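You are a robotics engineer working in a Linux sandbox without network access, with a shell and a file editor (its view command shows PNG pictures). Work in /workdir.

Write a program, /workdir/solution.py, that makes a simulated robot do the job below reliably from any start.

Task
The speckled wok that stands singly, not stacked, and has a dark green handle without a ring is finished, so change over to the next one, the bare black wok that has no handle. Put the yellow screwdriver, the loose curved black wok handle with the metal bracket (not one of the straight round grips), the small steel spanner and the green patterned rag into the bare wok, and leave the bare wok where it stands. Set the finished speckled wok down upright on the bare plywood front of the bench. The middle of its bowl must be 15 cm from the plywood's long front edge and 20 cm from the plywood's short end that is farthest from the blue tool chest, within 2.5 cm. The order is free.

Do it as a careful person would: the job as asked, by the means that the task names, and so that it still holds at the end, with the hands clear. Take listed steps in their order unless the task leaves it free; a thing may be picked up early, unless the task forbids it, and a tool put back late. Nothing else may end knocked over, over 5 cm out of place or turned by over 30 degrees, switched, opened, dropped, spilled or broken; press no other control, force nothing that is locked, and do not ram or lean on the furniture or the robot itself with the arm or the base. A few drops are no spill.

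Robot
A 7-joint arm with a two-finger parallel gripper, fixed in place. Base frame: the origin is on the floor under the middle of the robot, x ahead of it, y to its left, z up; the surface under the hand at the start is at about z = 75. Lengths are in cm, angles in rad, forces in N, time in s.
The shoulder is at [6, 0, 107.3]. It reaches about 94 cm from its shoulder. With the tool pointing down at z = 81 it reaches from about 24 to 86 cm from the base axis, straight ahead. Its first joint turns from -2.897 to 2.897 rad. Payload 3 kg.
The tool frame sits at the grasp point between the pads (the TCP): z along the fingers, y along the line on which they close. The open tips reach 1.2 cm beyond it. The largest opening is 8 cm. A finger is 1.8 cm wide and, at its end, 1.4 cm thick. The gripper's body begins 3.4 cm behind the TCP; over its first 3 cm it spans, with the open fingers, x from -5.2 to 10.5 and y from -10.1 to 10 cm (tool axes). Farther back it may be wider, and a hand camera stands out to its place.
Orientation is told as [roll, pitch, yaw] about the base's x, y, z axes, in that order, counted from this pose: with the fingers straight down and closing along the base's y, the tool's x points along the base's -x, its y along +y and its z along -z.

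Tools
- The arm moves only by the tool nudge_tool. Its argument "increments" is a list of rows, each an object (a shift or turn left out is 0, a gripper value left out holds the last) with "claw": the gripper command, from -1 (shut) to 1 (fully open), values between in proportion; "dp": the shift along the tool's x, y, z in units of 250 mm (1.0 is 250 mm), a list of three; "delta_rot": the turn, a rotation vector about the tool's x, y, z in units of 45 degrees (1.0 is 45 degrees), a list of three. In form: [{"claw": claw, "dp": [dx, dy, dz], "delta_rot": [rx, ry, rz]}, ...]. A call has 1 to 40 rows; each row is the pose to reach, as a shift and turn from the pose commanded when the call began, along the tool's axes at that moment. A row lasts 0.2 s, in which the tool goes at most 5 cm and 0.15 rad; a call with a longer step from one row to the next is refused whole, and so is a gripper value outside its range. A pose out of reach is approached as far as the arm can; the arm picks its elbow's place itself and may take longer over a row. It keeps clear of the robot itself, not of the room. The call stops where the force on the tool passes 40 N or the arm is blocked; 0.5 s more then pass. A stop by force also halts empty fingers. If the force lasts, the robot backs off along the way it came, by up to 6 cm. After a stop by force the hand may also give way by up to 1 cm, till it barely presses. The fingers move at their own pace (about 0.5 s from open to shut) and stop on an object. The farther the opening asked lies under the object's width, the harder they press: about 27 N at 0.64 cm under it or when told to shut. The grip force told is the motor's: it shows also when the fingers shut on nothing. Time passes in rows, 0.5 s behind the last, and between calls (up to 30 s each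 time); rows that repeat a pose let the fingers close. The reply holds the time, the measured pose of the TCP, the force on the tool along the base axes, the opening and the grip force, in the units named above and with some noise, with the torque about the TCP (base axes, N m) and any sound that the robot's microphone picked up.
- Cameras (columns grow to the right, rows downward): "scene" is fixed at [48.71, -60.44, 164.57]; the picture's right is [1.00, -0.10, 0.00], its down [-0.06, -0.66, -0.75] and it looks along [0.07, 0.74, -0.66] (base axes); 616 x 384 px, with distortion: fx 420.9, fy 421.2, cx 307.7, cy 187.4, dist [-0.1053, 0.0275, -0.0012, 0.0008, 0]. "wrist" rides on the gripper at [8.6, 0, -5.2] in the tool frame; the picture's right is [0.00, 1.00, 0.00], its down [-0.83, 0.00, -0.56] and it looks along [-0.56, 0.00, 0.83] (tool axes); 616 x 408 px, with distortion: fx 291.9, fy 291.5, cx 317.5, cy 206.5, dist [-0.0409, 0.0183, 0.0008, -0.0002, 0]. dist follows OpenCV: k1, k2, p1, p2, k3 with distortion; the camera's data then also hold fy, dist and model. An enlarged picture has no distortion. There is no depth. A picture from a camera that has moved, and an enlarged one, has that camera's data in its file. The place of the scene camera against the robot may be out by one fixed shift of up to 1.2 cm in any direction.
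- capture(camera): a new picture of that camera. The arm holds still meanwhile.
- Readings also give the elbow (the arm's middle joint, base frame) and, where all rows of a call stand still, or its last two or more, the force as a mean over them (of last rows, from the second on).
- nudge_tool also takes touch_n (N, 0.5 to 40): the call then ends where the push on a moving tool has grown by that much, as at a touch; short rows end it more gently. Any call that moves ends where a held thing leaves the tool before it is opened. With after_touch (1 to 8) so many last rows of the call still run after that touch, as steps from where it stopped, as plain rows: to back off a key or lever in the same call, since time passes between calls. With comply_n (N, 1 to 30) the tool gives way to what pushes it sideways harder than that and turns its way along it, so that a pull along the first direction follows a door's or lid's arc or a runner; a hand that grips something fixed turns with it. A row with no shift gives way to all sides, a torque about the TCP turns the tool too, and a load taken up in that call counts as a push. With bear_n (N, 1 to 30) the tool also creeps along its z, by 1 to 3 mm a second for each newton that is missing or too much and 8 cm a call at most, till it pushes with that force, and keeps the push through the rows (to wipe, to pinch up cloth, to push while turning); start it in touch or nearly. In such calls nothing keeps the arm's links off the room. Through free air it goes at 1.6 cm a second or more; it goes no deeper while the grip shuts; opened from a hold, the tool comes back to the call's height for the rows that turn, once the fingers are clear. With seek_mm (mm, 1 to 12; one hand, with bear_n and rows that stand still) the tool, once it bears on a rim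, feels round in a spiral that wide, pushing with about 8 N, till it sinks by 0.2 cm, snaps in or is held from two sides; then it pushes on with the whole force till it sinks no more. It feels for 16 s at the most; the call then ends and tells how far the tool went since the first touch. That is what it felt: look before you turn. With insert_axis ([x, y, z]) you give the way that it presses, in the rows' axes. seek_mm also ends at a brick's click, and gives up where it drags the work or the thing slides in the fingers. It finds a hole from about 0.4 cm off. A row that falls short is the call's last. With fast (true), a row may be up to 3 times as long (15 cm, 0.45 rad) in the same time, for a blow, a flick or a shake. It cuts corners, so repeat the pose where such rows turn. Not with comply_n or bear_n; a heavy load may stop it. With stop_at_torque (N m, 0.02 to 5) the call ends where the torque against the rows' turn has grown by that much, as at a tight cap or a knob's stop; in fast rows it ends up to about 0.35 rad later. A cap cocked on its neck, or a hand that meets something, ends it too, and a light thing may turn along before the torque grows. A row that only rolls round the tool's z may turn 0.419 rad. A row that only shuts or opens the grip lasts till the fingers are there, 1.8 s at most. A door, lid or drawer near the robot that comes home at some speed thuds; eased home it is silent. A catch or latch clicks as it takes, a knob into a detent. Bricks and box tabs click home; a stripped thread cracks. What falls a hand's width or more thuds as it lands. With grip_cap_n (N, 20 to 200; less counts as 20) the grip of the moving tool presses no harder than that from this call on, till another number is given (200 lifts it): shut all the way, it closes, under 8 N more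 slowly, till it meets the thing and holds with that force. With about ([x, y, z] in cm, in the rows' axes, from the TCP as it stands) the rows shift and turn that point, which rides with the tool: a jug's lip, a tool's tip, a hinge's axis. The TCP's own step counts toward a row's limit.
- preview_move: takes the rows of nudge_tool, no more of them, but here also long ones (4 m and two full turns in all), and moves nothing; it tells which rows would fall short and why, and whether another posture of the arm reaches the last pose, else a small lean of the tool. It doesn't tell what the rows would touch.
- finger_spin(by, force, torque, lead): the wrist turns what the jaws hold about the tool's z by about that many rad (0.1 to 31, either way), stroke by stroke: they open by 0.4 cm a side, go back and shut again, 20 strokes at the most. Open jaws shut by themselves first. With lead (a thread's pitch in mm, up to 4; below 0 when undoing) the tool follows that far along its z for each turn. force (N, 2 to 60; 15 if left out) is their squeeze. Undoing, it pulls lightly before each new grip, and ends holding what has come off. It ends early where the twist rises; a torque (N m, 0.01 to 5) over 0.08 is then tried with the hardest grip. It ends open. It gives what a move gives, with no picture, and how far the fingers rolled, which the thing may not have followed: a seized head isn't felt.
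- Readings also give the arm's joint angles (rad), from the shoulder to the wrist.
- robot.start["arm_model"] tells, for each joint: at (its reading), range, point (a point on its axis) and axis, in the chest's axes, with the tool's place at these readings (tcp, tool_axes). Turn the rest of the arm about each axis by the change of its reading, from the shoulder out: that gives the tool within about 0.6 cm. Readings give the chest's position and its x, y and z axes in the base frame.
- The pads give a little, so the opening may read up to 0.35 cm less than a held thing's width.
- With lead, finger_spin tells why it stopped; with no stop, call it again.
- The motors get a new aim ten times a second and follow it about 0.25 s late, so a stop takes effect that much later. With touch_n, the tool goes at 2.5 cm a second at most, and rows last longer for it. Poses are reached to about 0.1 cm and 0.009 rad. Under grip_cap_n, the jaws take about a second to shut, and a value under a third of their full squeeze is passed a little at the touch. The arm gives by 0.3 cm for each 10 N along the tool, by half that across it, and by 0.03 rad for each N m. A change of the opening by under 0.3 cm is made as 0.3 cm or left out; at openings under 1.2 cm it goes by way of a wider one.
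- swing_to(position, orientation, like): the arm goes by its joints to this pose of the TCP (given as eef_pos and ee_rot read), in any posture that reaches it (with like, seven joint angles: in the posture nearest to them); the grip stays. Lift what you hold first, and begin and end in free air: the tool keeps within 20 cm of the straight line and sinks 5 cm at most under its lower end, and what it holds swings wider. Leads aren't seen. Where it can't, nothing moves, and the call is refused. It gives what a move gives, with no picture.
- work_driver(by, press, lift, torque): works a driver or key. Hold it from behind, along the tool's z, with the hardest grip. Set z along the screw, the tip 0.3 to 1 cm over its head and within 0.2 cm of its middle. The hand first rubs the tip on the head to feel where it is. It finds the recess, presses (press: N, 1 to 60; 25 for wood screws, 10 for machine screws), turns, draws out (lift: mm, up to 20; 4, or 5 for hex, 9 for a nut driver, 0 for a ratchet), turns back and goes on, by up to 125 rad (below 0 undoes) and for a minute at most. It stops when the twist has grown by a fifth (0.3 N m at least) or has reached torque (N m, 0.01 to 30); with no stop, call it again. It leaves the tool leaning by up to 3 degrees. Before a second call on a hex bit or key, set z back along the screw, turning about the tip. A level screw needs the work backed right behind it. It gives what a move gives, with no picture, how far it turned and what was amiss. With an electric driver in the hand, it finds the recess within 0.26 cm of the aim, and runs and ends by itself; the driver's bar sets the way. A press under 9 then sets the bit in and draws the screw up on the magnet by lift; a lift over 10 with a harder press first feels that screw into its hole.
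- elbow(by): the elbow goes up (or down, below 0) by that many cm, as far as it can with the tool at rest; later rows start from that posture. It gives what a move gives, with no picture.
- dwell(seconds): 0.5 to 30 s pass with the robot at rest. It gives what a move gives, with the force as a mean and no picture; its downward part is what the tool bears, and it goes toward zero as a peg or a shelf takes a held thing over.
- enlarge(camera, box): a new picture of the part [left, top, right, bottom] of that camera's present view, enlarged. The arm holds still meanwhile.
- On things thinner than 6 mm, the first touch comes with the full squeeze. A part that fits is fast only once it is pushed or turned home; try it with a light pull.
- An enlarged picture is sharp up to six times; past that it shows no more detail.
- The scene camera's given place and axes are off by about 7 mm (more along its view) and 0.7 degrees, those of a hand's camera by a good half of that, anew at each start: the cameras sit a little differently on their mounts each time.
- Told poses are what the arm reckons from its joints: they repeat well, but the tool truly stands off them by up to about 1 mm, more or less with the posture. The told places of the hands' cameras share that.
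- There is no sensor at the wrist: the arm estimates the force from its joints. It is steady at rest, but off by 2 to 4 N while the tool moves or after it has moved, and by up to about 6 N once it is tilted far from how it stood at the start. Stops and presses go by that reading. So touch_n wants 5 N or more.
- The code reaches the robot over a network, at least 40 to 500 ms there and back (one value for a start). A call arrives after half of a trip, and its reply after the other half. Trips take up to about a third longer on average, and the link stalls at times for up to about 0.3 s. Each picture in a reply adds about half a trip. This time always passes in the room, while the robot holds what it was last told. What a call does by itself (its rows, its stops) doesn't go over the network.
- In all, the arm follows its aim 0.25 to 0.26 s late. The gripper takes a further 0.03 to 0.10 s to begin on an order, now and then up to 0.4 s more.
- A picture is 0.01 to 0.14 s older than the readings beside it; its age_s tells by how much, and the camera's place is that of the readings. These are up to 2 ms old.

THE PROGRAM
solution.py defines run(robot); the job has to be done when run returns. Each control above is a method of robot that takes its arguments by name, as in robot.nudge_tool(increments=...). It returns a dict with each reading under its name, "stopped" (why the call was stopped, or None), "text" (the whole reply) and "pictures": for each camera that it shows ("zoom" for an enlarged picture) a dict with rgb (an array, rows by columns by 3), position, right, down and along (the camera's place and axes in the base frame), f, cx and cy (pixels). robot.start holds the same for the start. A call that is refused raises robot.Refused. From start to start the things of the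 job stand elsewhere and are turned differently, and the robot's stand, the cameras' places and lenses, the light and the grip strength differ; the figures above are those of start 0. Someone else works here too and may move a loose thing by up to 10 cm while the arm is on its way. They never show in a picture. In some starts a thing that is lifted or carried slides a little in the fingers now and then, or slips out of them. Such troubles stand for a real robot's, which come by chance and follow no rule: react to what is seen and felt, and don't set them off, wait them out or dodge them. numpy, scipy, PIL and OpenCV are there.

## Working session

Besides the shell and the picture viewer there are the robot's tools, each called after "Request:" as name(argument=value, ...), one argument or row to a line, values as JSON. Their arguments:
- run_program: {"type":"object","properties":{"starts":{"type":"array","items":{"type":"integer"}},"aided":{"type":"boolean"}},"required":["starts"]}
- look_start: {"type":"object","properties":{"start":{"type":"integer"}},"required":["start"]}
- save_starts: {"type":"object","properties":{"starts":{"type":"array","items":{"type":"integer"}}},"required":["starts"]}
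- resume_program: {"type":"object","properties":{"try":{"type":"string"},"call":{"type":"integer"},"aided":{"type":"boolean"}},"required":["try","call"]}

Start 0 reads:
t: 0.0
eef_pos: [19.04, 47.16, 111.73]
ee_rot: [0.0, 0.0, -0.002]
ft_force: [0.0, 0.0, 0.0]
wrist_torque: [0.0, 0.0, 0.0]
opening: 8.0
grip_force: 0.1
joint angles: [1.276, -0.208, 0.023, 2.182, 0.005, 1.168, 1.297]
elbow: [6.32, 1.6, 139.92]
chest position: [-0.0, 0.01, 107.3]
chest axes: [[1.0, 0.0, 0.0], [0.0, 1.0, 0.0], [0.0, 0.0, 1.0]]
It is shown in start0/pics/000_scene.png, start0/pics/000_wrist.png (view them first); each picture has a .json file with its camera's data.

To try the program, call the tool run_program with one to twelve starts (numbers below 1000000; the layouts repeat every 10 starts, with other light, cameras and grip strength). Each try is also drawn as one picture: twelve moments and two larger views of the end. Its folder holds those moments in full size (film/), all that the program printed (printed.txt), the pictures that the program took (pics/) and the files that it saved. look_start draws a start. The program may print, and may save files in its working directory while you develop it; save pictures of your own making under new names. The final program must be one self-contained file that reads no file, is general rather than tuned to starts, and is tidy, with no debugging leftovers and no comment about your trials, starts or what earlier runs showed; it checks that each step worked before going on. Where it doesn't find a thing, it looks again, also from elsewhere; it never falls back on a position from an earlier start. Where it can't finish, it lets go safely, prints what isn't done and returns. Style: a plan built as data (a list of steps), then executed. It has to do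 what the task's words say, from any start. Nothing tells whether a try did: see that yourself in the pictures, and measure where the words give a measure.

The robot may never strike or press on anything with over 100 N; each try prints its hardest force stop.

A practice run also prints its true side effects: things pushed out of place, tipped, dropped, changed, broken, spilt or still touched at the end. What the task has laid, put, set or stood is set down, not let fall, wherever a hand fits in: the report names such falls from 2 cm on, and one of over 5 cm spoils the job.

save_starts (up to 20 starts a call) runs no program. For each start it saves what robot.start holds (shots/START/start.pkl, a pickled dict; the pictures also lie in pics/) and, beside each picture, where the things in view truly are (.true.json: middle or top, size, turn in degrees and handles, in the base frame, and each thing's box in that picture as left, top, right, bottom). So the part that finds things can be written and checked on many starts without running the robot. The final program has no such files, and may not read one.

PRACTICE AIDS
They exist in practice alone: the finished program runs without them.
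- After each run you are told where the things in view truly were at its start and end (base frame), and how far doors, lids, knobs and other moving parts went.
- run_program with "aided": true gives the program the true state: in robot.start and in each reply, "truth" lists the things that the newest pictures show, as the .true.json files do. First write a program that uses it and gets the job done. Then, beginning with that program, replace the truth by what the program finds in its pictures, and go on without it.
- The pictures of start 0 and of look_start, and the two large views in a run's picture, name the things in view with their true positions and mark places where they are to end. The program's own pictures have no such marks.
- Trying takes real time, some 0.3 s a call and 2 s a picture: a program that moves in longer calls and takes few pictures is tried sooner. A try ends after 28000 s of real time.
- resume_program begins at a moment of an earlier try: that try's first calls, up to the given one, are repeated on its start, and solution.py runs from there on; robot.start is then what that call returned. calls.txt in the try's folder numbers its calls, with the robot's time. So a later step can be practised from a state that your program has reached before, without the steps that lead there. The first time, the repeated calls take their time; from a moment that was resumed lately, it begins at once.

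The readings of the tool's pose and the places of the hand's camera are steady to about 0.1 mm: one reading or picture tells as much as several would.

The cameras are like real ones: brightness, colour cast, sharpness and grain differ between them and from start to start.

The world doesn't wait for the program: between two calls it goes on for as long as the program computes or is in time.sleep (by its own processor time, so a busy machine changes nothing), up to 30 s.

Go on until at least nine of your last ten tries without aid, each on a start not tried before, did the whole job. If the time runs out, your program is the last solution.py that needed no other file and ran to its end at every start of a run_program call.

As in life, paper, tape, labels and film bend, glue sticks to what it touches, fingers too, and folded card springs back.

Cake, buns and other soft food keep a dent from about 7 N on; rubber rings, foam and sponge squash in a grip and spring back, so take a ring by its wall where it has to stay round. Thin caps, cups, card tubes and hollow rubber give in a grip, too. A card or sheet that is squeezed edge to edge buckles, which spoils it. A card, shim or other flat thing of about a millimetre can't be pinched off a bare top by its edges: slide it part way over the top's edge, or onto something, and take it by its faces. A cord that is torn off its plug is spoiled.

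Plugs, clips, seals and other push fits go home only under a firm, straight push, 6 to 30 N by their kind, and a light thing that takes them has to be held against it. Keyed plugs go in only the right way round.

```bash
cd /workdir; ls -laR . | head -50; cat start0/pics/*.json; nproc; free -g; python3 -c "import cv2, numpy, scipy; print(cv2.__version__, numpy.__version__, scipy.__version__)"; pip list 2>/dev/null
```

```text
.:
total 16
drwxr-xr-x  4 agent agent 4096 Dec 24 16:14 .
drwxr-xr-x 22 root  root  4096 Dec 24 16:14 ..
drwxr-xr-x  2 agent agent 4096 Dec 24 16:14 pics
drwxr-xr-x  3 agent agent 4096 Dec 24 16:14 start0

./pics:
total 8
drwxr-xr-x 2 agent agent 4096 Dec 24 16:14 .
drwxr-xr-x 4 agent agent 4096 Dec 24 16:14 ..

./start0:
total 12
drwxr-xr-x 3 agent agent 4096 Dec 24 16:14 .
drwxr-xr-x 4 agent agent 4096 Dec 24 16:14 ..
drwxr-xr-x 2 agent agent 4096 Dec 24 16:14 pics

./start0/pics:
total 724
drwxr-xr-x 2 agent agent   4096 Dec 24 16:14 .
drwxr-xr-x 3 agent agent   4096 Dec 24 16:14 ..
-rw-r--r-- 1 agent agent    276 Jan  1  1970 000_scene.json
-rw-r--r-- 1 agent agent 387011 Jan  1  1970 000_scene.png
-rw-r--r-- 1 agent agent    271 Jan  1  1970 000_wrist.json
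-rw-r--r-- 1 agent agent 332323 Jan  1  1970 000_wrist.png
{"position": [48.71, -60.44, 164.57], "right": [0.9953, -0.0967, 0.0], "down": [-0.0642, -0.6615, -0.7471], "along": [0.0722, 0.7436, -0.6647], "f": 420.9, "cx": 307.7, "cy": 187.4, "fy": 421.2, "dist": [-0.1053, 0.0275, -0.0012, 0.0008, 0], "model": "radial", "age_s": 0.121}{"position": [10.5, 47.23, 116.94], "right": [0.0011, 1.0, -0.0003], "down": [0.8272, -0.0007, 0.562], "along": [0.562, -0.0009, -0.8272], "f": 291.9, "cx": 317.5, "cy": 206.5, "fy": 291.5, "dist": [-0.0409, 0.0183, 0.0008, -0.0002, 0], "model": "radial", "age_s": 0.121}2
               total        used        free      shared  buff/cache   available
Mem:               3           0           3           0           0           3
Swap:              0           0           0
4.12.0 2.3.5 1.16.1
```

View /workdir/start0/pics/000_scene.png

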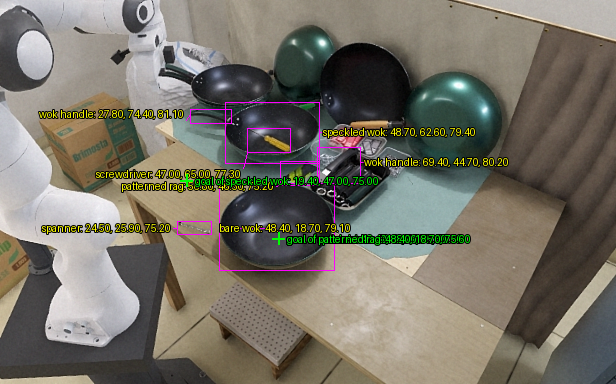

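View /workdir/start0/pics/000_wrist.png

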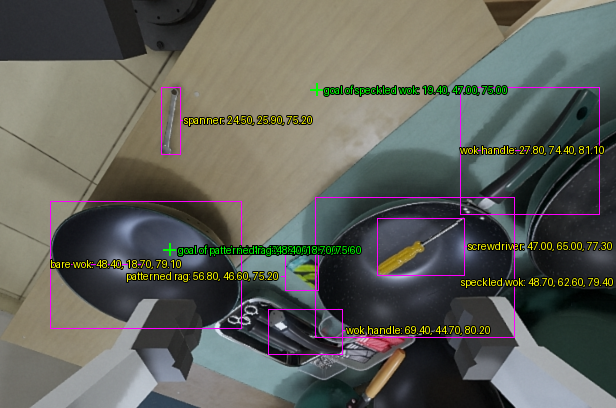

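Request:
save_starts(
  starts=[0,1,2,3,4,5,6,7,8,9,10,11,12,13,14,15,16,17,18,19],
)

```text
shots/0: start.pkl, pics/000_scene.true.json, pics/000_wrist.true.json
shots/1: start.pkl, pics/000_scene.true.json, pics/000_wrist.true.json
shots/2: start.pkl, pics/000_scene.true.json, pics/000_wrist.true.json
shots/3: start.pkl, pics/000_scene.true.json, pics/000_wrist.true.json
shots/4: start.pkl, pics/000_scene.true.json, pics/000_wrist.true.json
shots/5: start.pkl, pics/000_scene.true.json, pics/000_wrist.true.json
shots/6: start.pkl, pics/000_scene.true.json, pics/000_wrist.true.json
shots/7: start.pkl, pics/000_scene.true.json, pics/000_wrist.true.json
shots/8: start.pkl, pics/000_scene.true.json, pics/000_wrist.true.json
shots/9: start.pkl, pics/000_scene.true.json, pics/000_wrist.true.json
shots/10: start.pkl, pics/000_scene.true.json, pics/000_wrist.true.json
shots/11: start.pkl, pics/000_scene.true.json, pics/000_wrist.true.json
shots/12: start.pkl, pics/000_scene.true.json, pics/000_wrist.true.json
shots/13: start.pkl, pics/000_scene.true.json, pics/000_wrist.true.json
shots/14: start.pkl, pics/000_scene.true.json, pics/000_wrist.true.json
shots/15: start.pkl, pics/000_scene.true.json, pics/000_wrist.true.json
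shots/16: start.pkl, pics/000_scene.true.json, pics/000_wrist.true.json
shots/17: start.pkl, pics/000_scene.true.json, pics/000_wrist.true.json
shots/18: start.pkl, pics/000_scene.true.json, pics/000_wrist.true.json
shots/19: start.pkl, pics/000_scene.true.json, pics/000_wrist.true.json
```

Request:
look_start(
  start=1,
)

```text
t: 0.0
eef_pos: [10.64, 48.2, 111.11]
ee_rot: [0.0, 0.0, 0.0]
ft_force: [0.0, 0.0, 0.0]
wrist_torque: [0.0, 0.0, 0.0]
opening: 8.0
grip_force: 0.1
joint angles: [1.208, -0.225, 0.25, 2.21, 0.061, 1.152, 1.426]
elbow: [4.39, 1.4, 139.9]
chest position: [0.01, 0.0, 107.3]
chest axes: [[1.0, 0.0004, 0.0], [-0.0004, 1.0, 0.0], [0.0, 0.0, 1.0]]
pictures: runs/002_start1/pics/000_scene.png, runs/002_start1/pics/000_wrist.png
```

```bash
cd /workdir; ls shots/0 shots/0/pics; cat shots/0/pics/*.true.json; python3 -c "
import pickle
d=pickle.load(open('shots/0/start.pkl','rb'))
for k,v in d.items():
    if k=='pictures':
        for c,p in v.items():
            print(c,{a:(b if a!='rgb' else b.shape) for a,b in p.items()})
    else: print(k,v)
"
```

```text
shots/0:
pics
start.pkl

shots/0/pics:
000_scene.json
000_scene.png
000_scene.true.json
000_wrist.json
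000_wrist.png
000_wrist.true.json
{"time_s": 0.0, "things": [{"name": "screwdriver", "centre": [47.0, 65.0, 77.3], "size": [2.2, 2.2, 18.8], "yaw": 51.0, "tilt": 96, "foot_top_z": [75.2, 79.4], "handles": [[50.9, 61.8, 76.8]], "box": [247, 128, 290, 152]}, {"name": "bare wok", "centre": [48.4, 18.7, 79.1], "size": [29.8, 29.8, 8.2], "yaw": -45.0, "tilt": 0, "foot_top_z": [75.0, 83.2], "box": [219, 183, 334, 270]}, {"name": "wok handle", "centre": [69.4, 44.7, 80.2], "size": [18.9, 4.7, 6.0], "yaw": -133.0, "tilt": 14, "foot_top_z": [75.1, 85.3], "handles": [[70.2, 45.2, 81.8]], "box": [317, 147, 360, 183]}, {"name": "spanner", "centre": [24.5, 25.9, 75.2], "size": [10.6, 1.6, 0.5], "yaw": -24.0, "tilt": 1, "foot_top_z": [74.9, 75.6], "handles": [[24.5, 25.8, 75.2]], "box": [177, 221, 211, 234]}, {"name": "speckled wok", "centre": [48.7, 62.6, 79.4], "size": [31.8, 31.8, 8.8], "yaw": -29.0, "tilt": 0, "foot_top_z": [75.0, 83.8], "box": [225, 102, 319, 163]}, {"name": "plywood bench front", "top": [47.0, 18.0, 75.0], "size": [118.0, 26.0], "yaw": -45.0}, {"name": "patterned rag", "centre": [56.8, 46.6, 75.2], "corners": [[59.7, 52.8, 75.5], [50.1, 44.3, 75.1], [54.0, 40.4, 75.1], [63.5, 48.9, 75.1]], "top_z": 75.5, "own_corners": [[53.0, 40.8, 75.5], [50.9, 43.8, 75.3], [60.3, 52.0, 75.3], [62.5, 49.0, 75.5]], "lies_open": 0.41, "box": [280, 161, 319, 185]}, {"name": "wok handle", "centre": [27.8, 74.4, 81.1], "size": [18.9, 4.7, 6.1], "yaw": -29.0, "tilt": 12, "foot_top_z": [76.1, 86.1], "handles": [[26.9, 74.9, 82.6]], "box": [190, 109, 231, 123]}]}{"time_s": 0.0, "things": [{"name": "screwdriver", "centre": [47.0, 65.0, 77.3], "size": [2.2, 2.2, 18.8], "yaw": 51.0, "tilt": 96, "foot_top_z": [75.2, 79.4], "handles": [[50.9, 61.8, 76.8]], "box": [377, 218, 464, 275]}, {"name":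 "bare wok", "centre": [48.4, 18.7, 79.1], "size": [29.8, 29.8, 8.2], "yaw": -45.0, "tilt": 0, "foot_top_z": [75.0, 83.2], "box": [50, 201, 241, 328]}, {"name": "wok handle", "centre": [69.4, 44.7, 80.2], "size": [18.9, 4.7, 6.0], "yaw": -133.0, "tilt": 14, "foot_top_z": [75.1, 85.3], "handles": [[70.2, 45.2, 81.8]], "box": [268, 309, 342, 354]}, {"name": "spanner", "centre": [24.5, 25.9, 75.2], "size": [10.6, 1.6, 0.5], "yaw": -24.0, "tilt": 1, "foot_top_z": [74.9, 75.6], "handles": [[24.5, 25.8, 75.2]], "box": [161, 87, 180, 154]}, {"name": "speckled wok", "centre": [48.7, 62.6, 79.4], "size": [31.8, 31.8, 8.8], "yaw": -29.0, "tilt": 0, "foot_top_z": [75.0, 83.8], "box": [315, 197, 514, 337]}, {"name": "plywood bench front", "top": [47.0, 18.0, 75.0], "size": [118.0, 26.0], "yaw": -45.0}, {"name": "patterned rag", "centre": [56.8, 46.6, 75.2], "corners": [[59.7, 52.8, 75.5], [50.1, 44.3, 75.1], [54.0, 40.4, 75.1], [63.5, 48.9, 75.1]], "top_z": 75.5, "own_corners": [[53.0, 40.8, 75.5], [50.9, 43.8, 75.3], [60.3, 52.0, 75.3], [62.5, 49.0, 75.5]], "lies_open": 0.41, "box": [285, 252, 318, 290]}, {"name": "wok handle", "centre": [27.8, 74.4, 81.1], "size": [18.9, 4.7, 6.1], "yaw": -29.0, "tilt": 12, "foot_top_z": [76.1, 86.1], "handles": [[26.9, 74.9, 82.6]], "box": [460, 87, 599, 214]}]}stopped None
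text t: 0.0
eef_pos: [19.04, 47.16, 111.73]
ee_rot: [0.0, 0.0, -0.002]
ft_force: [0.0, 0.0, 0.0]
wrist_torque: [0.0, 0.0, 0.0]
opening: 8.0
grip_force: 0.1
joint angles: [1.276, -0.208, 0.023, 2.182, 0.005, 1.168, 1.297]
elbow: [6.32, 1.6, 139.92]
chest position: [-0.0, 0.01, 107.3]
chest axes: [[1.0, 0.0, 0.0], [0.0, 1.0, 0.0], [0.0, 0.0, 1.0]]
t 0.0
eef_pos [19.04, 47.16, 111.73]
ee_rot [0.0, 0.0, -0.002]
ft_force [0.0, 0.0, 0.0]
wrist_torque [0.0, 0.0, 0.0]
opening 8.0
grip_force 0.1
joint angles [1.276, -0.208, 0.023, 2.182, 0.005, 1.168, 1.297]
elbow [6.32, 1.6, 139.92]
chest position [-0.0, 0.01, 107.3]
chest axes [[1.0, 0.0, 0.0], [0.0, 1.0, 0.0], [0.0, 0.0, 1.0]]
scene {'position': array([ 48.71, -60.44, 164.57]), 'right': array([ 0.9953, -0.0967,  0.    ]), 'down': array([-0.0642, -0.6615, -0.7471]), 'along': array([ 0.0722,  0.7436, -0.6647]), 'f': 420.9, 'cx': 307.7, 'cy': 187.4, 'fy': 421.2, 'dist': array([-0.1053,  0.0275, -0.0012,  0.0008,  0.    ]), 'model': 'radial', 'age_s': 0.121, 'rgb': (384, 616, 3)}
wrist {'position': array([ 10.5 ,  47.23, 116.94]), 'right': array([ 1.1e-03,  1.0e+00, -3.0e-04]), 'down': array([ 8.272e-01, -7.000e-04,  5.620e-01]), 'along': array([ 0.562 , -0.0009, -0.8272]), 'f': 291.9, 'cx': 317.5, 'cy': 206.5, 'fy': 291.5, 'dist': array([-0.0409,  0.0183,  0.0008, -0.0002,  0.    ]), 'model': 'radial', 'age_s': 0.121, 'rgb': (408, 616, 3)}
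arm_model {'at': [1.27618, -0.207, 0.02304, 2.18114, 0.00559, 1.16763, 1.29765], 'range': [[-2.86234, 2.86234], [-1.72788, 1.72788], [-2.86234, 2.86234], [0.10472, 3.03687], [-2.86234, 2.86234], [-0.57596, 3.12414], [-3.64774, 2.07694]], 'point': [[6.0, 0.0, 0.0], [6.0, 0.0, 0.0], [4.11, -6.22, 30.92], [6.28, 1.56, 32.62], [16.67, 38.69, 25.13], [16.67, 38.69, 25.13], [19.05, 47.16, 14.43]], 'axis': [[0.0, 0.0, 1.0], [-0.9569, 0.2903, 0.0], [-0.0597, -0.1967, 0.9786], [-0.9632, 0.2687, -0.0047], [0.2489, 0.8854, -0.3925], [-0.9626, 0.2708, 0.0004], [-0.0004, -0.0001, -1.0]], 'slides': [False, False, False, False, False, False, False], 'tcp': [19.04, 47.16, 4.43], 'tool_axes': [[-1.0, 0.001, 0.0004], [0.001, 1.0, -0.0001], [-0.0004, -0.0001, -1.0]]}
```

View /workdir/runs/002_start1/pics/000_scene.png

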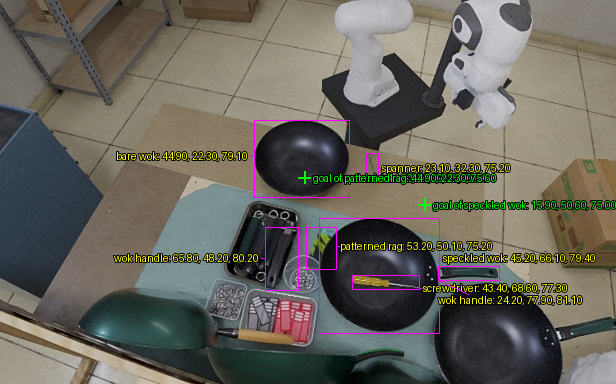

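```bash
cd /workdir; mkdir -p dev out; cat > dev/mont.py <<'E'
import pickle, numpy as np, cv2, json
for cam in ['scene','wrist']:
  for part,rng in enumerate([range(0,6),range(6,12),range(12,18)]):
    ims=[]
    for s in rng:
        d=pickle.load(open(f'shots/{s}/start.pkl','rb'))
        im=d['pictures'][cam]['rgb'][:,:,::-1].copy()
        cv2.putText(im,str(s),(5,25),0,0.9,(0,255,255),2)
        ims.append(im)
    m=np.vstack([np.hstack(ims[i:i+2]) for i in range(0,6,2)])
    cv2.imwrite(f'out/m_{cam}_{part}.png',m)
for s in range(20):
    d=pickle.load(open(f'shots/{s}/start.pkl','rb'))
    print('---',s,d['eef_pos'],d['ee_rot'],d['pictures']['scene']['position'],d['pictures']['scene']['f'],d['pictures']['wrist']['f'],d['pictures']['wrist']['position'], d['pictures']['wrist']['along'])
    th={}
    for cam in ['scene','wrist']:
        for t in json.load(open(f'shots/{s}/pics/000_{cam}.true.json'))['things']:
            th[(t['name'],tuple(t.get('centre',t.get('top'))))]=t
    if s<10:
      for k,t in sorted(th.items()):
        print('   ',{a:b for a,b in t.items() if a not in('box','corners')})
E
python3 dev/mont.py
```

```text
--- 0 [19.04, 47.16, 111.73] [0.0, 0.0, -0.002] [ 48.71 -60.44 164.57] 420.9 291.9 [ 10.5   47.23 116.94] [ 0.562  -0.0009 -0.8272]
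    {'name': 'bare wok', 'centre': [48.4, 18.7, 79.1], 'size': [29.8, 29.8, 8.2], 'yaw': -45.0, 'tilt': 0, 'foot_top_z': [75.0, 83.2]}
    {'name': 'patterned rag', 'centre': [56.8, 46.6, 75.2], 'top_z': 75.5, 'own_corners': [[53.0, 40.8, 75.5], [50.9, 43.8, 75.3], [60.3, 52.0, 75.3], [62.5, 49.0, 75.5]], 'lies_open': 0.41}
    {'name': 'plywood bench front', 'top': [47.0, 18.0, 75.0], 'size': [118.0, 26.0], 'yaw': -45.0}
    {'name': 'screwdriver', 'centre': [47.0, 65.0, 77.3], 'size': [2.2, 2.2, 18.8], 'yaw': 51.0, 'tilt': 96, 'foot_top_z': [75.2, 79.4], 'handles': [[50.9, 61.8, 76.8]]}
    {'name': 'spanner', 'centre': [24.5, 25.9, 75.2], 'size': [10.6, 1.6, 0.5], 'yaw': -24.0, 'tilt': 1, 'foot_top_z': [74.9, 75.6], 'handles': [[24.5, 25.8, 75.2]]}
    {'name': 'speckled wok', 'centre': [48.7, 62.6, 79.4], 'size': [31.8, 31.8, 8.8], 'yaw': -29.0, 'tilt': 0, 'foot_top_z': [75.0, 83.8]}
    {'name': 'wok handle', 'centre': [27.8, 74.4, 81.1], 'size': [18.9, 4.7, 6.1], 'yaw': -29.0, 'tilt': 12, 'foot_top_z': [76.1, 86.1], 'handles': [[26.9, 74.9, 82.6]]}
    {'name': 'wok handle', 'centre': [69.4, 44.7, 80.2], 'size': [18.9, 4.7, 6.0], 'yaw': -133.0, 'tilt': 14, 'foot_top_z': [75.1, 85.3], 'handles': [[70.2, 45.2, 81.8]]}
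--- 1 [10.64, 48.2, 111.11] [0.0, 0.0, 0.0] [ 79.86  87.06 184.04] 389.4 291.9 [  2.07  48.11 116.31] [ 5.612e-01  5.000e-04 -8.277e-01]
    {'name': 'bare wok', 'centre': [44.9, 22.3, 79.1], 'size': [29.8, 29.8, 8.2], 'yaw': -45.0, 'tilt': 0, 'foot_top_z': [75.0, 83.2]}
    {'name': 'patterned rag', 'centre': [53.2, 50.1, 75.2], 'top_z': 75.5, 'own_corners': [[49.4, 44.4, 75.5], [47.3, 47.4, 75.3], [56.8, 55.6, 75.3], [58.9, 52.6, 75.5]], 'lies_open': 0.41}
    {'name': 'plywood bench front', 'top': [43.5, 21.6, 75.0], 'size': [118.0, 26.0], 'yaw': -45.0}
    {'name': 'screwdriver', 'centre': [43.4, 68.6, 77.3], 'size': [2.2, 2.2, 18.8], 'yaw': 51.0, 'tilt': 96, 'foot_top_z': [75.2, 79.4], 'handles': [[47.3, 65.4, 76.8]]}
    {'name': 'spanner', 'centre': [23.1, 32.3, 75.2], 'size': [10.6, 1.6, 0.5], 'yaw': 72.0, 'tilt': 1, 'foot_top_z': [74.9, 75.6], 'handles': [[23.2, 32.4, 75.2]]}
    {'name': 'speckled wok', 'centre': [45.2, 66.1, 79.4], 'size': [31.8, 31.8, 8.8], 'yaw': -29.0, 'tilt': 0, 'foot_top_z': [75.0, 83.8]}
    {'name': 'wok handle', 'centre': [24.2, 77.9, 81.1], 'size': [18.9, 4.7, 6.1], 'yaw': -29.0, 'tilt': 12, 'foot_top_z': [76.1, 86.1], 'handles': [[23.4, 78.4, 82.6]]}
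    {'name': 'wok handle', 'centre': [65.8, 48.2, 80.2], 'size': [18.9, 4.7, 6.0], 'yaw': -133.0, 'tilt': 14, 'foot_top_z': [75.1, 85.3], 'handles': [[66.7, 48.8, 81.8]]}
--- 2 [26.34, -47.0, 110.57] [0.0, 0.0, 0.002] [  72.4  -124.52  164.05] 478.8 291.9 [ 17.76 -46.95 115.78] [ 0.5617  0.0022 -0.8274]
    {'name': 'bare wok', 'centre': [22.3, -37.8, 79.1], 'size': [29.8, 29.8, 8.2], 'yaw': -135.0, 'tilt': 0, 'foot_top_z': [75.0, 83.2]}
    {'name': 'eye bolt', 'centre': [32.0, -58.5, 77.0], 'size': [3.1, 0.6, 4.3], 'yaw': -135.0, 'tilt': 90, 'foot_top_z': [76.7, 77.3]}
    {'name': 'eye bolt', 'centre': [35.4, -54.9, 79.6], 'size': [3.1, 0.6, 4.3], 'yaw': -135.0, 'tilt': 90, 'foot_top_z': [79.3, 79.9]}
    {'name': 'eye bolt', 'centre': [35.6, -57.4, 77.0], 'size': [3.1, 0.6, 4.3], 'yaw': -135.0, 'tilt': 90, 'foot_top_z': [76.7, 77.3]}
    {'name': 'eye bolt', 'centre': [37.2, -52.0, 79.1], 'size': [3.1, 0.6, 4.3], 'yaw': -135.0, 'tilt': 90, 'foot_top_z': [78.8, 79.4]}
    {'name': 'eye bolt', 'centre': [39.8, -52.3, 77.0], 'size': [3.1, 0.6, 4.3], 'yaw': -135.0, 'tilt': 90, 'foot_top_z': [76.7, 77.3]}
    {'name': 'eyeless round grip', 'centre': [42.3, -59.5, 77.0], 'size': [3.2, 3.2, 15.0], 'yaw': -135.0, 'tilt': 90, 'foot_top_z': [75.3, 78.6]}
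    {'name': 'patterned rag', 'centre': [50.1, -46.2, 75.2], 'top_z': 75.5, 'own_corners': [[44.4, -42.4, 75.5], [47.3, -40.3, 75.3], [55.5, -49.7, 75.3], [52.6, -51.9, 75.5]], 'lies_open': 0.41}
    {'name': 'plywood bench front', 'top': [21.6, -36.4, 75.0], 'size': [118.0, 26.0], 'yaw': -135.0}
    {'name': 'screwdriver', 'centre': [68.6, -36.3, 77.3], 'size': [2.2, 2.2, 18.8], 'yaw': -39.0, 'tilt': 96, 'foot_top_z': [75.2, 79.4], 'handles': [[65.4, -40.3, 76.8]]}
    {'name': 'spanner', 'centre': [46.0, -15.9, 75.2], 'size': [10.6, 1.6, 0.5], 'yaw': -57.0, 'tilt': 1, 'foot_top_z': [74.9, 75.6], 'handles': [[46.0, -16.0, 75.2]]}
    {'name': 'speckled wok', 'centre': [66.1, -38.1, 79.4], 'size': [31.8, 31.8, 8.8], 'yaw': -119.0, 'tilt': 0, 'foot_top_z': [75.0, 83.8]}
    {'name': 'thick round grip', 'centre': [38.0, -64.5, 77.0], 'size': [3.2, 3.2, 15.0], 'yaw': -135.0, 'tilt': 90, 'foot_top_z': [75.4, 78.6]}
    {'name': 'thick round grip', 'centre': [41.4, -60.9, 79.6], 'size': [3.2, 3.2, 14.8], 'yaw': -135.0, 'tilt': 90, 'foot_top_z': [78.0, 81.2]}
    {'name': 'thin round grip', 'centre': [43.1, -58.0, 79.1], 'size': [2.2, 2.2, 14.8], 'yaw': -135.0, 'tilt': 90, 'foot_top_z': [77.9, 80.2]}
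    {'name': 'wok handle', 'centre': [48.2, -58.8, 80.2], 'size': [18.9, 4.7, 6.0], 'yaw': 137.0, 'tilt': 14, 'foot_top_z': [75.1, 85.3], 'handles': [[48.8, -59.6, 81.8]]}
--- 3 [38.54, -27.08, 108.64] [0.0, 0.0, 0.002] [136.22 -10.52 171.45] 478.8 291.9 [ 29.86 -27.18 113.81] [ 0.563   0.0009 -0.8264]
    {'name': 'bare wok', 'centre': [42.5, -21.0, 79.1], 'size': [29.8, 29.8, 8.2], 'yaw': -90.0, 'tilt': 0, 'foot_top_z': [75.0, 83.2]}
    {'name': 'eye bolt', 'centre': [63.0, -20.5, 79.1], 'size': [3.1, 0.6, 4.3], 'yaw': -90.0, 'tilt': 90, 'foot_top_z': [78.8, 79.4]}
    {'name': 'eye bolt', 'centre': [63.8, -23.8, 79.6], 'size': [3.1, 0.6, 4.3], 'yaw': -90.0, 'tilt': 90, 'foot_top_z': [79.3, 79.9]}
    {'name': 'eye bolt', 'centre': [63.9, -28.8, 77.0], 'size': [3.1, 0.6, 4.3], 'yaw': -90.0, 'tilt': 90, 'foot_top_z': [76.7, 77.3]}
    {'name': 'eye bolt', 'centre': [65.1, -18.9, 77.0], 'size': [3.1, 0.6, 4.3], 'yaw': -90.0, 'tilt': 90, 'foot_top_z': [76.7, 77.3]}
    {'name': 'eye bolt', 'centre': [65.7, -25.5, 77.0], 'size': [3.1, 0.6, 4.3], 'yaw': -90.0, 'tilt': 90, 'foot_top_z': [76.7, 77.3]}
    {'name': 'patterned rag', 'centre': [68.1, -7.2, 75.2], 'top_z': 75.5, 'own_corners': [[61.3, -8.6, 75.5], [62.0, -5.0, 75.3], [74.4, -5.9, 75.3], [73.8, -9.5, 75.5]], 'lies_open': 0.41}
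    {'name': 'plywood bench front', 'top': [41.0, -20.5, 75.0], 'size': [118.0, 26.0], 'yaw': -90.0}
    {'name': 'screwdriver', 'centre': [74.2, 12.7, 77.3], 'size': [2.2, 2.2, 18.8], 'yaw': 6.0, 'tilt': 96, 'foot_top_z': [75.2, 79.4], 'handles': [[74.7, 7.7, 76.8]]}
    {'name': 'spanner', 'centre': [46.0, 3.9, 75.2], 'size': [10.6, 1.6, 0.5], 'yaw': -165.0, 'tilt': 1, 'foot_top_z': [74.9, 75.6], 'handles': [[45.9, 3.9, 75.2]]}
    {'name': 'speckled wok', 'centre': [73.7, 9.8, 79.4], 'size': [31.8, 31.8, 8.8], 'yaw': -75.0, 'tilt': 0, 'foot_top_z': [75.0, 83.8]}
    {'name': 'thick round grip', 'centre': [72.3, -23.8, 79.6], 'size': [3.2, 3.2, 14.8], 'yaw': -90.0, 'tilt': 90, 'foot_top_z': [78.0, 81.2]}
    {'name': 'thin round grip', 'centre': [71.5, -20.5, 79.1], 'size': [2.2, 2.2, 14.8], 'yaw': -90.0, 'tilt': 90, 'foot_top_z': [77.9, 80.2]}
    {'name': 'wok handle', 'centre': [75.6, -17.5, 80.2], 'size': [18.9, 4.7, 6.0], 'yaw': -178.0, 'tilt': 14, 'foot_top_z': [75.1, 85.3], 'handles': [[76.6, -17.7, 81.8]]}
--- 4 [38.1, -11.98, 113.09] [0.0, 0.0, -0.002] [106.89 -83.51 161.08] 377.6 291.9 [ 29.44 -12.06 118.29] [ 0.5615 -0.0012 -0.8275]
    {'name': 'bare wok', 'centre': [47.5, -11.0, 79.1], 'size': [29.8, 29.8, 8.2], 'yaw': -90.0, 'tilt': 0, 'foot_top_z': [75.0, 83.2]}
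    {'name': 'patterned rag', 'centre': [73.1, 2.8, 75.2], 'top_z': 75.5, 'own_corners': [[66.3, 1.4, 75.5], [67.0, 5.0, 75.3], [79.4, 4.1, 75.3], [78.8, 0.5, 75.5]], 'lies_open': 0.41}
    {'name': 'plywood bench front', 'top': [46.0, -10.5, 75.0], 'size': [118.0, 26.0], 'yaw': -90.0}
    {'name': 'screwdriver', 'centre': [79.2, 22.8, 77.3], 'size': [2.2, 2.2, 18.8], 'yaw': 6.0, 'tilt': 96, 'foot_top_z': [75.2, 79.4], 'handles': [[79.7, 17.7, 76.8]]}
    {'name': 'spanner', 'centre': [40.4, 24.8, 75.2], 'size': [10.6, 1.6, 0.5], 'yaw': -28.0, 'tilt': 1, 'foot_top_z': [74.9, 75.6], 'handles': [[40.4, 24.7, 75.2]]}
    {'name': 'speckled wok', 'centre': [78.7, 19.8, 79.4], 'size': [31.8, 31.8, 8.8], 'yaw': -74.0, 'tilt': 0, 'foot_top_z': [75.0, 83.8]}
    {'name': 'wok handle', 'centre': [80.6, -7.5, 80.2], 'size': [18.9, 4.7, 6.0], 'yaw': -178.0, 'tilt': 14, 'foot_top_z': [75.1, 85.3], 'handles': [[81.6, -7.7, 81.8]]}
--- 5 [46.74, 13.05, 105.46] [0.0, 0.0, 0.0] [168.89  33.58 189.92] 478.8 291.9 [ 38.05  13.   110.65] [ 0.5626 -0.0011 -0.8267]
    {'name': 'bare wok', 'centre': [48.4, 18.7, 79.1], 'size': [29.8, 29.8, 8.2], 'yaw': -45.0, 'tilt': 0, 'foot_top_z': [75.0, 83.2]}
    {'name': 'eye bolt', 'centre': [62.6, 33.6, 79.1], 'size': [3.1, 0.6, 4.3], 'yaw': -45.0, 'tilt': 90, 'foot_top_z': [78.8, 79.4]}
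    {'name': 'eye bolt', 'centre': [62.9, 36.3, 77.0], 'size': [3.1, 0.6, 4.3], 'yaw': -45.0, 'tilt': 90, 'foot_top_z': [76.7, 77.3]}
    {'name': 'eye bolt', 'centre': [65.5, 31.9, 79.6], 'size': [3.1, 0.6, 4.3], 'yaw': -45.0, 'tilt': 90, 'foot_top_z': [79.3, 79.9]}
    {'name': 'eye bolt', 'centre': [68.0, 32.0, 77.0], 'size': [3.1, 0.6, 4.3], 'yaw': -45.0, 'tilt': 90, 'foot_top_z': [76.7, 77.3]}
    {'name': 'eye bolt', 'centre': [69.1, 28.4, 77.0], 'size': [3.1, 0.6, 4.3], 'yaw': -45.0, 'tilt': 90, 'foot_top_z': [76.7, 77.3]}
    {'name': 'eyeless round grip', 'centre': [70.1, 38.8, 77.0], 'size': [3.2, 3.2, 15.0], 'yaw': -45.0, 'tilt': 90, 'foot_top_z': [75.3, 78.6]}
    {'name': 'patterned rag', 'centre': [56.8, 46.6, 75.2], 'top_z': 75.5, 'own_corners': [[53.0, 40.8, 75.5], [50.9, 43.8, 75.3], [60.3, 52.0, 75.3], [62.5, 49.0, 75.5]], 'lies_open': 0.41}
    {'name': 'plywood bench front', 'top': [47.0, 18.0, 75.0], 'size': [118.0, 26.0], 'yaw': -45.0}
    {'name': 'screwdriver', 'centre': [47.0, 65.0, 77.3], 'size': [2.2, 2.2, 18.8], 'yaw': 51.0, 'tilt': 96, 'foot_top_z': [75.2, 79.4], 'handles': [[50.9, 61.8, 76.8]]}
    {'name': 'spanner', 'centre': [25.0, 50.8, 75.2], 'size': [10.6, 1.6, 0.5], 'yaw': -17.0, 'tilt': 1, 'foot_top_z': [74.9, 75.6], 'handles': [[25.0, 50.8, 75.2]]}
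    {'name': 'speckled wok', 'centre': [48.7, 62.6, 79.4], 'size': [31.8, 31.8, 8.8], 'yaw': -29.0, 'tilt': 0, 'foot_top_z': [75.0, 83.8]}
    {'name': 'thick round grip', 'centre': [71.5, 37.8, 79.6], 'size': [3.2, 3.2, 14.8], 'yaw': -45.0, 'tilt': 90, 'foot_top_z': [78.0, 81.2]}
    {'name': 'thin round grip', 'centre': [68.6, 39.6, 79.1], 'size': [2.2, 2.2, 14.8], 'yaw': -45.0, 'tilt': 90, 'foot_top_z': [77.9, 80.2]}
    {'name': 'wok handle', 'centre': [69.4, 44.7, 80.2], 'size': [18.9, 4.7, 6.0], 'yaw': -133.0, 'tilt': 14, 'foot_top_z': [75.1, 85.3], 'handles': [[70.2, 45.2, 81.8]]}
--- 6 [-3.9, 43.0, 111.97] [0.0, 0.0, 0.0] [132.78  -2.99 159.58] 331.7 291.9 [-12.61  43.07 117.18] [ 0.5619  0.0018 -0.8271]
    {'name': 'bare wok', 'centre': [41.4, 25.8, 79.1], 'size': [29.8, 29.8, 8.2], 'yaw': -45.0, 'tilt': 0, 'foot_top_z': [75.0, 83.2]}
    {'name': 'patterned rag', 'centre': [49.7, 53.6, 75.2], 'top_z': 75.5, 'own_corners': [[45.9, 47.9, 75.5], [43.8, 50.9, 75.3], [53.2, 59.1, 75.3], [55.4, 56.1, 75.5]], 'lies_open': 0.41}
    {'name': 'plywood bench front', 'top': [39.9, 25.1, 75.0], 'size': [118.0, 26.0], 'yaw': -45.0}
    {'name': 'screwdriver', 'centre': [39.9, 72.1, 77.3], 'size': [2.2, 2.2, 18.8], 'yaw': 51.0, 'tilt': 96, 'foot_top_z': [75.2, 79.4], 'handles': [[43.8, 68.9, 76.8]]}
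    {'name': 'spanner', 'centre': [28.5, 44.7, 75.2], 'size': [10.6, 1.6, 0.5], 'yaw': 130.0, 'tilt': 1, 'foot_top_z': [74.9, 75.6], 'handles': [[28.5, 44.8, 75.2]]}
    {'name': 'speckled wok', 'centre': [41.6, 69.7, 79.4], 'size': [31.8, 31.8, 8.8], 'yaw': -29.0, 'tilt': 0, 'foot_top_z': [75.0, 83.8]}
    {'name': 'wok handle', 'centre': [62.3, 51.8, 80.2], 'size': [18.9, 4.7, 6.0], 'yaw': -133.0, 'tilt': 14, 'foot_top_z': [75.1, 85.3], 'handles': [[63.1, 52.3, 81.8]]}
--- 7 [45.94, -9.03, 110.12] [0.0, 0.0, 0.0] [   3.08 -130.35  166.98] 339.5 291.9 [ 37.24  -9.02 115.34] [ 0.5622  0.0009 -0.827 ]
    {'name': 'bare wok', 'centre': [18.7, -41.4, 79.1], 'size': [29.8, 29.8, 8.2], 'yaw': -135.0, 'tilt': 0, 'foot_top_z': [75.0, 83.2]}
    {'name': 'patterned rag', 'centre': [46.6, -49.7, 75.2], 'top_z': 75.5, 'own_corners': [[40.8, -45.9, 75.5], [43.8, -43.8, 75.3], [52.0, -53.2, 75.3], [49.0, -55.4, 75.5]], 'lies_open': 0.41}
    {'name': 'plywood bench front', 'top': [18.0, -39.9, 75.0], 'size': [118.0, 26.0], 'yaw': -135.0}
    {'name': 'screwdriver', 'centre': [65.0, -39.9, 77.3], 'size': [2.2, 2.2, 18.8], 'yaw': -39.0, 'tilt': 96, 'foot_top_z': [75.2, 79.4], 'handles': [[61.8, -43.8, 76.8]]}
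    {'name': 'spanner', 'centre': [44.8, -11.6, 75.2], 'size': [10.6, 1.6, 0.5], 'yaw': 98.0, 'tilt': 1, 'foot_top_z': [74.9, 75.6], 'handles': [[44.9, -11.5, 75.2]]}
    {'name': 'speckled wok', 'centre': [62.6, -41.6, 79.4], 'size': [31.8, 31.8, 8.8], 'yaw': -119.0, 'tilt': 0, 'foot_top_z': [75.0, 83.8]}
    {'name': 'wok handle', 'centre': [44.7, -62.3, 80.2], 'size': [18.9, 4.7, 6.0], 'yaw': 137.0, 'tilt': 14, 'foot_top_z': [75.1, 85.3], 'handles': [[45.2, -63.1, 81.8]]}
    {'name': 'wok handle', 'centre': [74.4, -20.7, 81.1], 'size': [18.9, 4.7, 6.1], 'yaw': -119.0, 'tilt': 12, 'foot_top_z': [76.1, 86.1], 'handles': [[74.9, -19.8, 82.6]]}
--- 8 [39.01, 28.88, 107.25] [0.0, 0.0, 0.0] [-33.51  49.24 162.75] 364.3 291.9 [ 30.26  28.91 112.44] [ 5.638e-01  2.000e-04 -8.260e-01]
    {'name': 'bare wok', 'centre': [44.9, 22.3, 79.1], 'size': [29.8, 29.8, 8.2], 'yaw': -45.0, 'tilt': 0, 'foot_top_z': [75.0, 83.2]}
    {'name': 'eye bolt', 'centre': [59.0, 37.2, 79.1], 'size': [3.1, 0.6, 4.3], 'yaw': -45.0, 'tilt': 90, 'foot_top_z': [78.8, 79.4]}
    {'name': 'eye bolt', 'centre': [59.4, 39.8, 77.0], 'size': [3.1, 0.6, 4.3], 'yaw': -45.0, 'tilt': 90, 'foot_top_z': [76.7, 77.3]}
    {'name': 'eye bolt', 'centre': [62.0, 35.4, 79.6], 'size': [3.1, 0.6, 4.3], 'yaw': -45.0, 'tilt': 90, 'foot_top_z': [79.3, 79.9]}
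    {'name': 'eye bolt', 'centre': [64.5, 35.6, 77.0], 'size': [3.1, 0.6, 4.3], 'yaw': -45.0, 'tilt': 90, 'foot_top_z': [76.7, 77.3]}
    {'name': 'eye bolt', 'centre': [65.5, 32.0, 77.0], 'size': [3.1, 0.6, 4.3], 'yaw': -45.0, 'tilt': 90, 'foot_top_z': [76.7, 77.3]}
    {'name': 'eyeless round grip', 'centre': [66.6, 42.4, 77.0], 'size': [3.2, 3.2, 15.0], 'yaw': -45.0, 'tilt': 90, 'foot_top_z': [75.3, 78.6]}
    {'name': 'patterned rag', 'centre': [53.2, 50.1, 75.2], 'top_z': 75.5, 'own_corners': [[49.4, 44.4, 75.5], [47.3, 47.4, 75.3], [56.8, 55.6, 75.3], [58.9, 52.6, 75.5]], 'lies_open': 0.41}
    {'name': 'plywood bench front', 'top': [43.5, 21.6, 75.0], 'size': [118.0, 26.0], 'yaw': -45.0}
    {'name': 'screwdriver', 'centre': [43.4, 68.6, 77.3], 'size': [2.2, 2.2, 18.8], 'yaw': 51.0, 'tilt': 96, 'foot_top_z': [75.2, 79.4], 'handles': [[47.3, 65.4, 76.8]]}
    {'name': 'spanner', 'centre': [25.2, 38.0, 75.2], 'size': [10.6, 1.6, 0.5], 'yaw': 68.0, 'tilt': 1, 'foot_top_z': [74.9, 75.6], 'handles': [[25.3, 38.0, 75.2]]}
    {'name': 'speckled wok', 'centre': [45.2, 66.1, 79.4], 'size': [31.8, 31.8, 8.8], 'yaw': -29.0, 'tilt': 0, 'foot_top_z': [75.0, 83.8]}
    {'name': 'thick round grip', 'centre': [65.4, 45.9, 77.0], 'size': [3.2, 3.2, 15.0], 'yaw': -45.0, 'tilt': 90, 'foot_top_z': [75.4, 78.6]}
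    {'name': 'thick round grip', 'centre': [67.9, 41.4, 79.6], 'size': [3.2, 3.2, 14.8], 'yaw': -45.0, 'tilt': 90, 'foot_top_z': [78.0, 81.2]}
    {'name': 'thin round grip', 'centre': [65.0, 43.2, 79.1], 'size': [2.2, 2.2, 14.8], 'yaw': -45.0, 'tilt': 90, 'foot_top_z': [77.9, 80.2]}
    {'name': 'wok handle', 'centre': [65.8, 48.2, 80.2], 'size': [18.9, 4.7, 6.0], 'yaw': -133.0, 'tilt': 14, 'foot_top_z': [75.1, 85.3], 'handles': [[66.7, 48.8, 81.8]]}
--- 9 [31.92, 46.0, 107.5] [0.0, 0.0, 0.002] [109.8  -30.87 171.38] 318.0 291.9 [ 23.23  45.92 112.69] [ 0.5632  0.0011 -0.8264]
    {'name': 'bare wok', 'centre': [48.4, 18.7, 79.1], 'size': [29.8, 29.8, 8.2], 'yaw': -45.0, 'tilt': 0, 'foot_top_z': [75.0, 83.2]}
    {'name': 'eye bolt', 'centre': [62.6, 33.6, 79.1], 'size': [3.1, 0.6, 4.3], 'yaw': -45.0, 'tilt': 90, 'foot_top_z': [78.8, 79.4]}
    {'name': 'eye bolt', 'centre': [62.9, 36.3, 77.0], 'size': [3.1, 0.6, 4.3], 'yaw': -45.0, 'tilt': 90, 'foot_top_z': [76.7, 77.3]}
    {'name': 'patterned rag', 'centre': [56.8, 46.6, 75.2], 'top_z': 75.5, 'own_corners': [[53.0, 40.8, 75.5], [50.9, 43.8, 75.3], [60.3, 52.0, 75.3], [62.5, 49.0, 75.5]], 'lies_open': 0.41}
    {'name': 'plywood bench front', 'top': [47.0, 18.0, 75.0], 'size': [118.0, 26.0], 'yaw': -45.0}
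    {'name': 'screw', 'centre': [34.7, 68.6, 81.8], 'size': [0.8, 0.8, 1.5], 'yaw': 60.0, 'tilt': 64, 'foot_top_z': [81.2, 82.5]}
    {'name': 'screw', 'centre': [36.0, 69.8, 80.7], 'size': [0.8, 0.8, 1.5], 'yaw': 61.0, 'tilt': 64, 'foot_top_z': [80.0, 81.3]}
    {'name': 'screw', 'centre': [36.4, 71.5, 81.8], 'size': [0.8, 0.8, 1.5], 'yaw': 60.0, 'tilt': 64, 'foot_top_z': [81.2, 82.5]}
    {'name': 'screwdriver', 'centre': [47.0, 65.0, 77.3], 'size': [2.2, 2.2, 18.8], 'yaw': 51.0, 'tilt': 96, 'foot_top_z': [75.2, 79.4], 'handles': [[50.9, 61.8, 76.8]]}
    {'name': 'spanner', 'centre': [19.9, 33.2, 75.2], 'size': [10.6, 1.6, 0.5], 'yaw': -159.0, 'tilt': 1, 'foot_top_z': [74.9, 75.6], 'handles': [[19.9, 33.2, 75.2]]}
    {'name': 'speckled wok', 'centre': [48.7, 62.6, 79.4], 'size': [31.8, 31.8, 8.8], 'yaw': -29.0, 'tilt': 0, 'foot_top_z': [75.0, 83.8]}
    {'name': 'wok handle', 'centre': [27.8, 74.4, 81.1], 'size': [18.9, 4.7, 6.1], 'yaw': -29.0, 'tilt': 12, 'foot_top_z': [76.1, 86.1], 'handles': [[26.9, 74.9, 82.6]]}
    {'name': 'wok handle', 'centre': [69.4, 44.7, 80.2], 'size': [18.9, 4.7, 6.0], 'yaw': -133.0, 'tilt': 14, 'foot_top_z': [75.1, 85.3], 'handles': [[70.2, 45.2, 81.8]]}
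--- 10 [13.73, 44.08, 104.82] [0.0, 0.0, 0.0] [108.58 -49.67 153.86] 331.7 291.9 [  5.04  44.01 109.99] [ 0.5631 -0.001  -0.8264]
--- 11 [50.9, 16.67, 115.08] [0.0, 0.0, 0.0] [116.15  57.92 178.88] 437.3 291.9 [ 42.24  16.6  120.29] [ 5.631e-01 -7.000e-04 -8.264e-01]
--- 12 [45.92, -14.07, 110.73] [0.0, 0.0, 0.0] [-59.53 -57.15 158.37] 375.0 291.9 [ 37.17 -14.13 115.94] [ 5.621e-01 -1.000e-04 -8.271e-01]
--- 13 [42.58, 29.68, 107.49] [0.0, 0.0, 0.0] [127.33 -53.48 173.87] 465.3 291.9 [ 33.9   29.61 112.7 ] [ 0.5628  0.0011 -0.8266]
--- 14 [48.57, 4.29, 110.83] [0.0, 0.0, 0.0] [ 124.95 -110.17  176.1 ] 478.8 291.9 [ 39.9    4.37 115.99] [ 5.629e-01  2.000e-04 -8.265e-01]
--- 15 [37.14, 31.22, 105.71] [0.0, 0.0, 0.0] [-37.62  31.05 153.86] 364.4 291.9 [ 28.6   31.2  110.92] [ 0.5628  0.0016 -0.8266]
--- 16 [36.1, 32.38, 106.34] [0.0, 0.0, 0.0] [ 97.14  82.14 185.01] 406.4 291.9 [ 27.48  32.47 111.51] [ 5.611e-01  5.000e-04 -8.277e-01]
--- 17 [46.87, -22.98, 112.35] [0.0, 0.002, 0.0] [   6.91 -119.48  178.75] 343.2 291.9 [ 38.12 -22.92 117.57] [ 5.604e-01 -1.000e-04 -8.282e-01]
--- 18 [46.52, 22.29, 105.91] [0.0, 0.002, 0.0] [142.1   44.09 159.71] 470.9 291.9 [ 37.81  22.23 111.12] [ 5.609e-01 -8.000e-04 -8.279e-01]
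--- 19 [19.95, 41.92, 105.63] [0.0, 0.0, 0.002] [115.53 -39.8  158.78] 325.6 291.9 [ 11.38  41.9  110.82] [ 0.5609 -0.0011 -0.8278]
```

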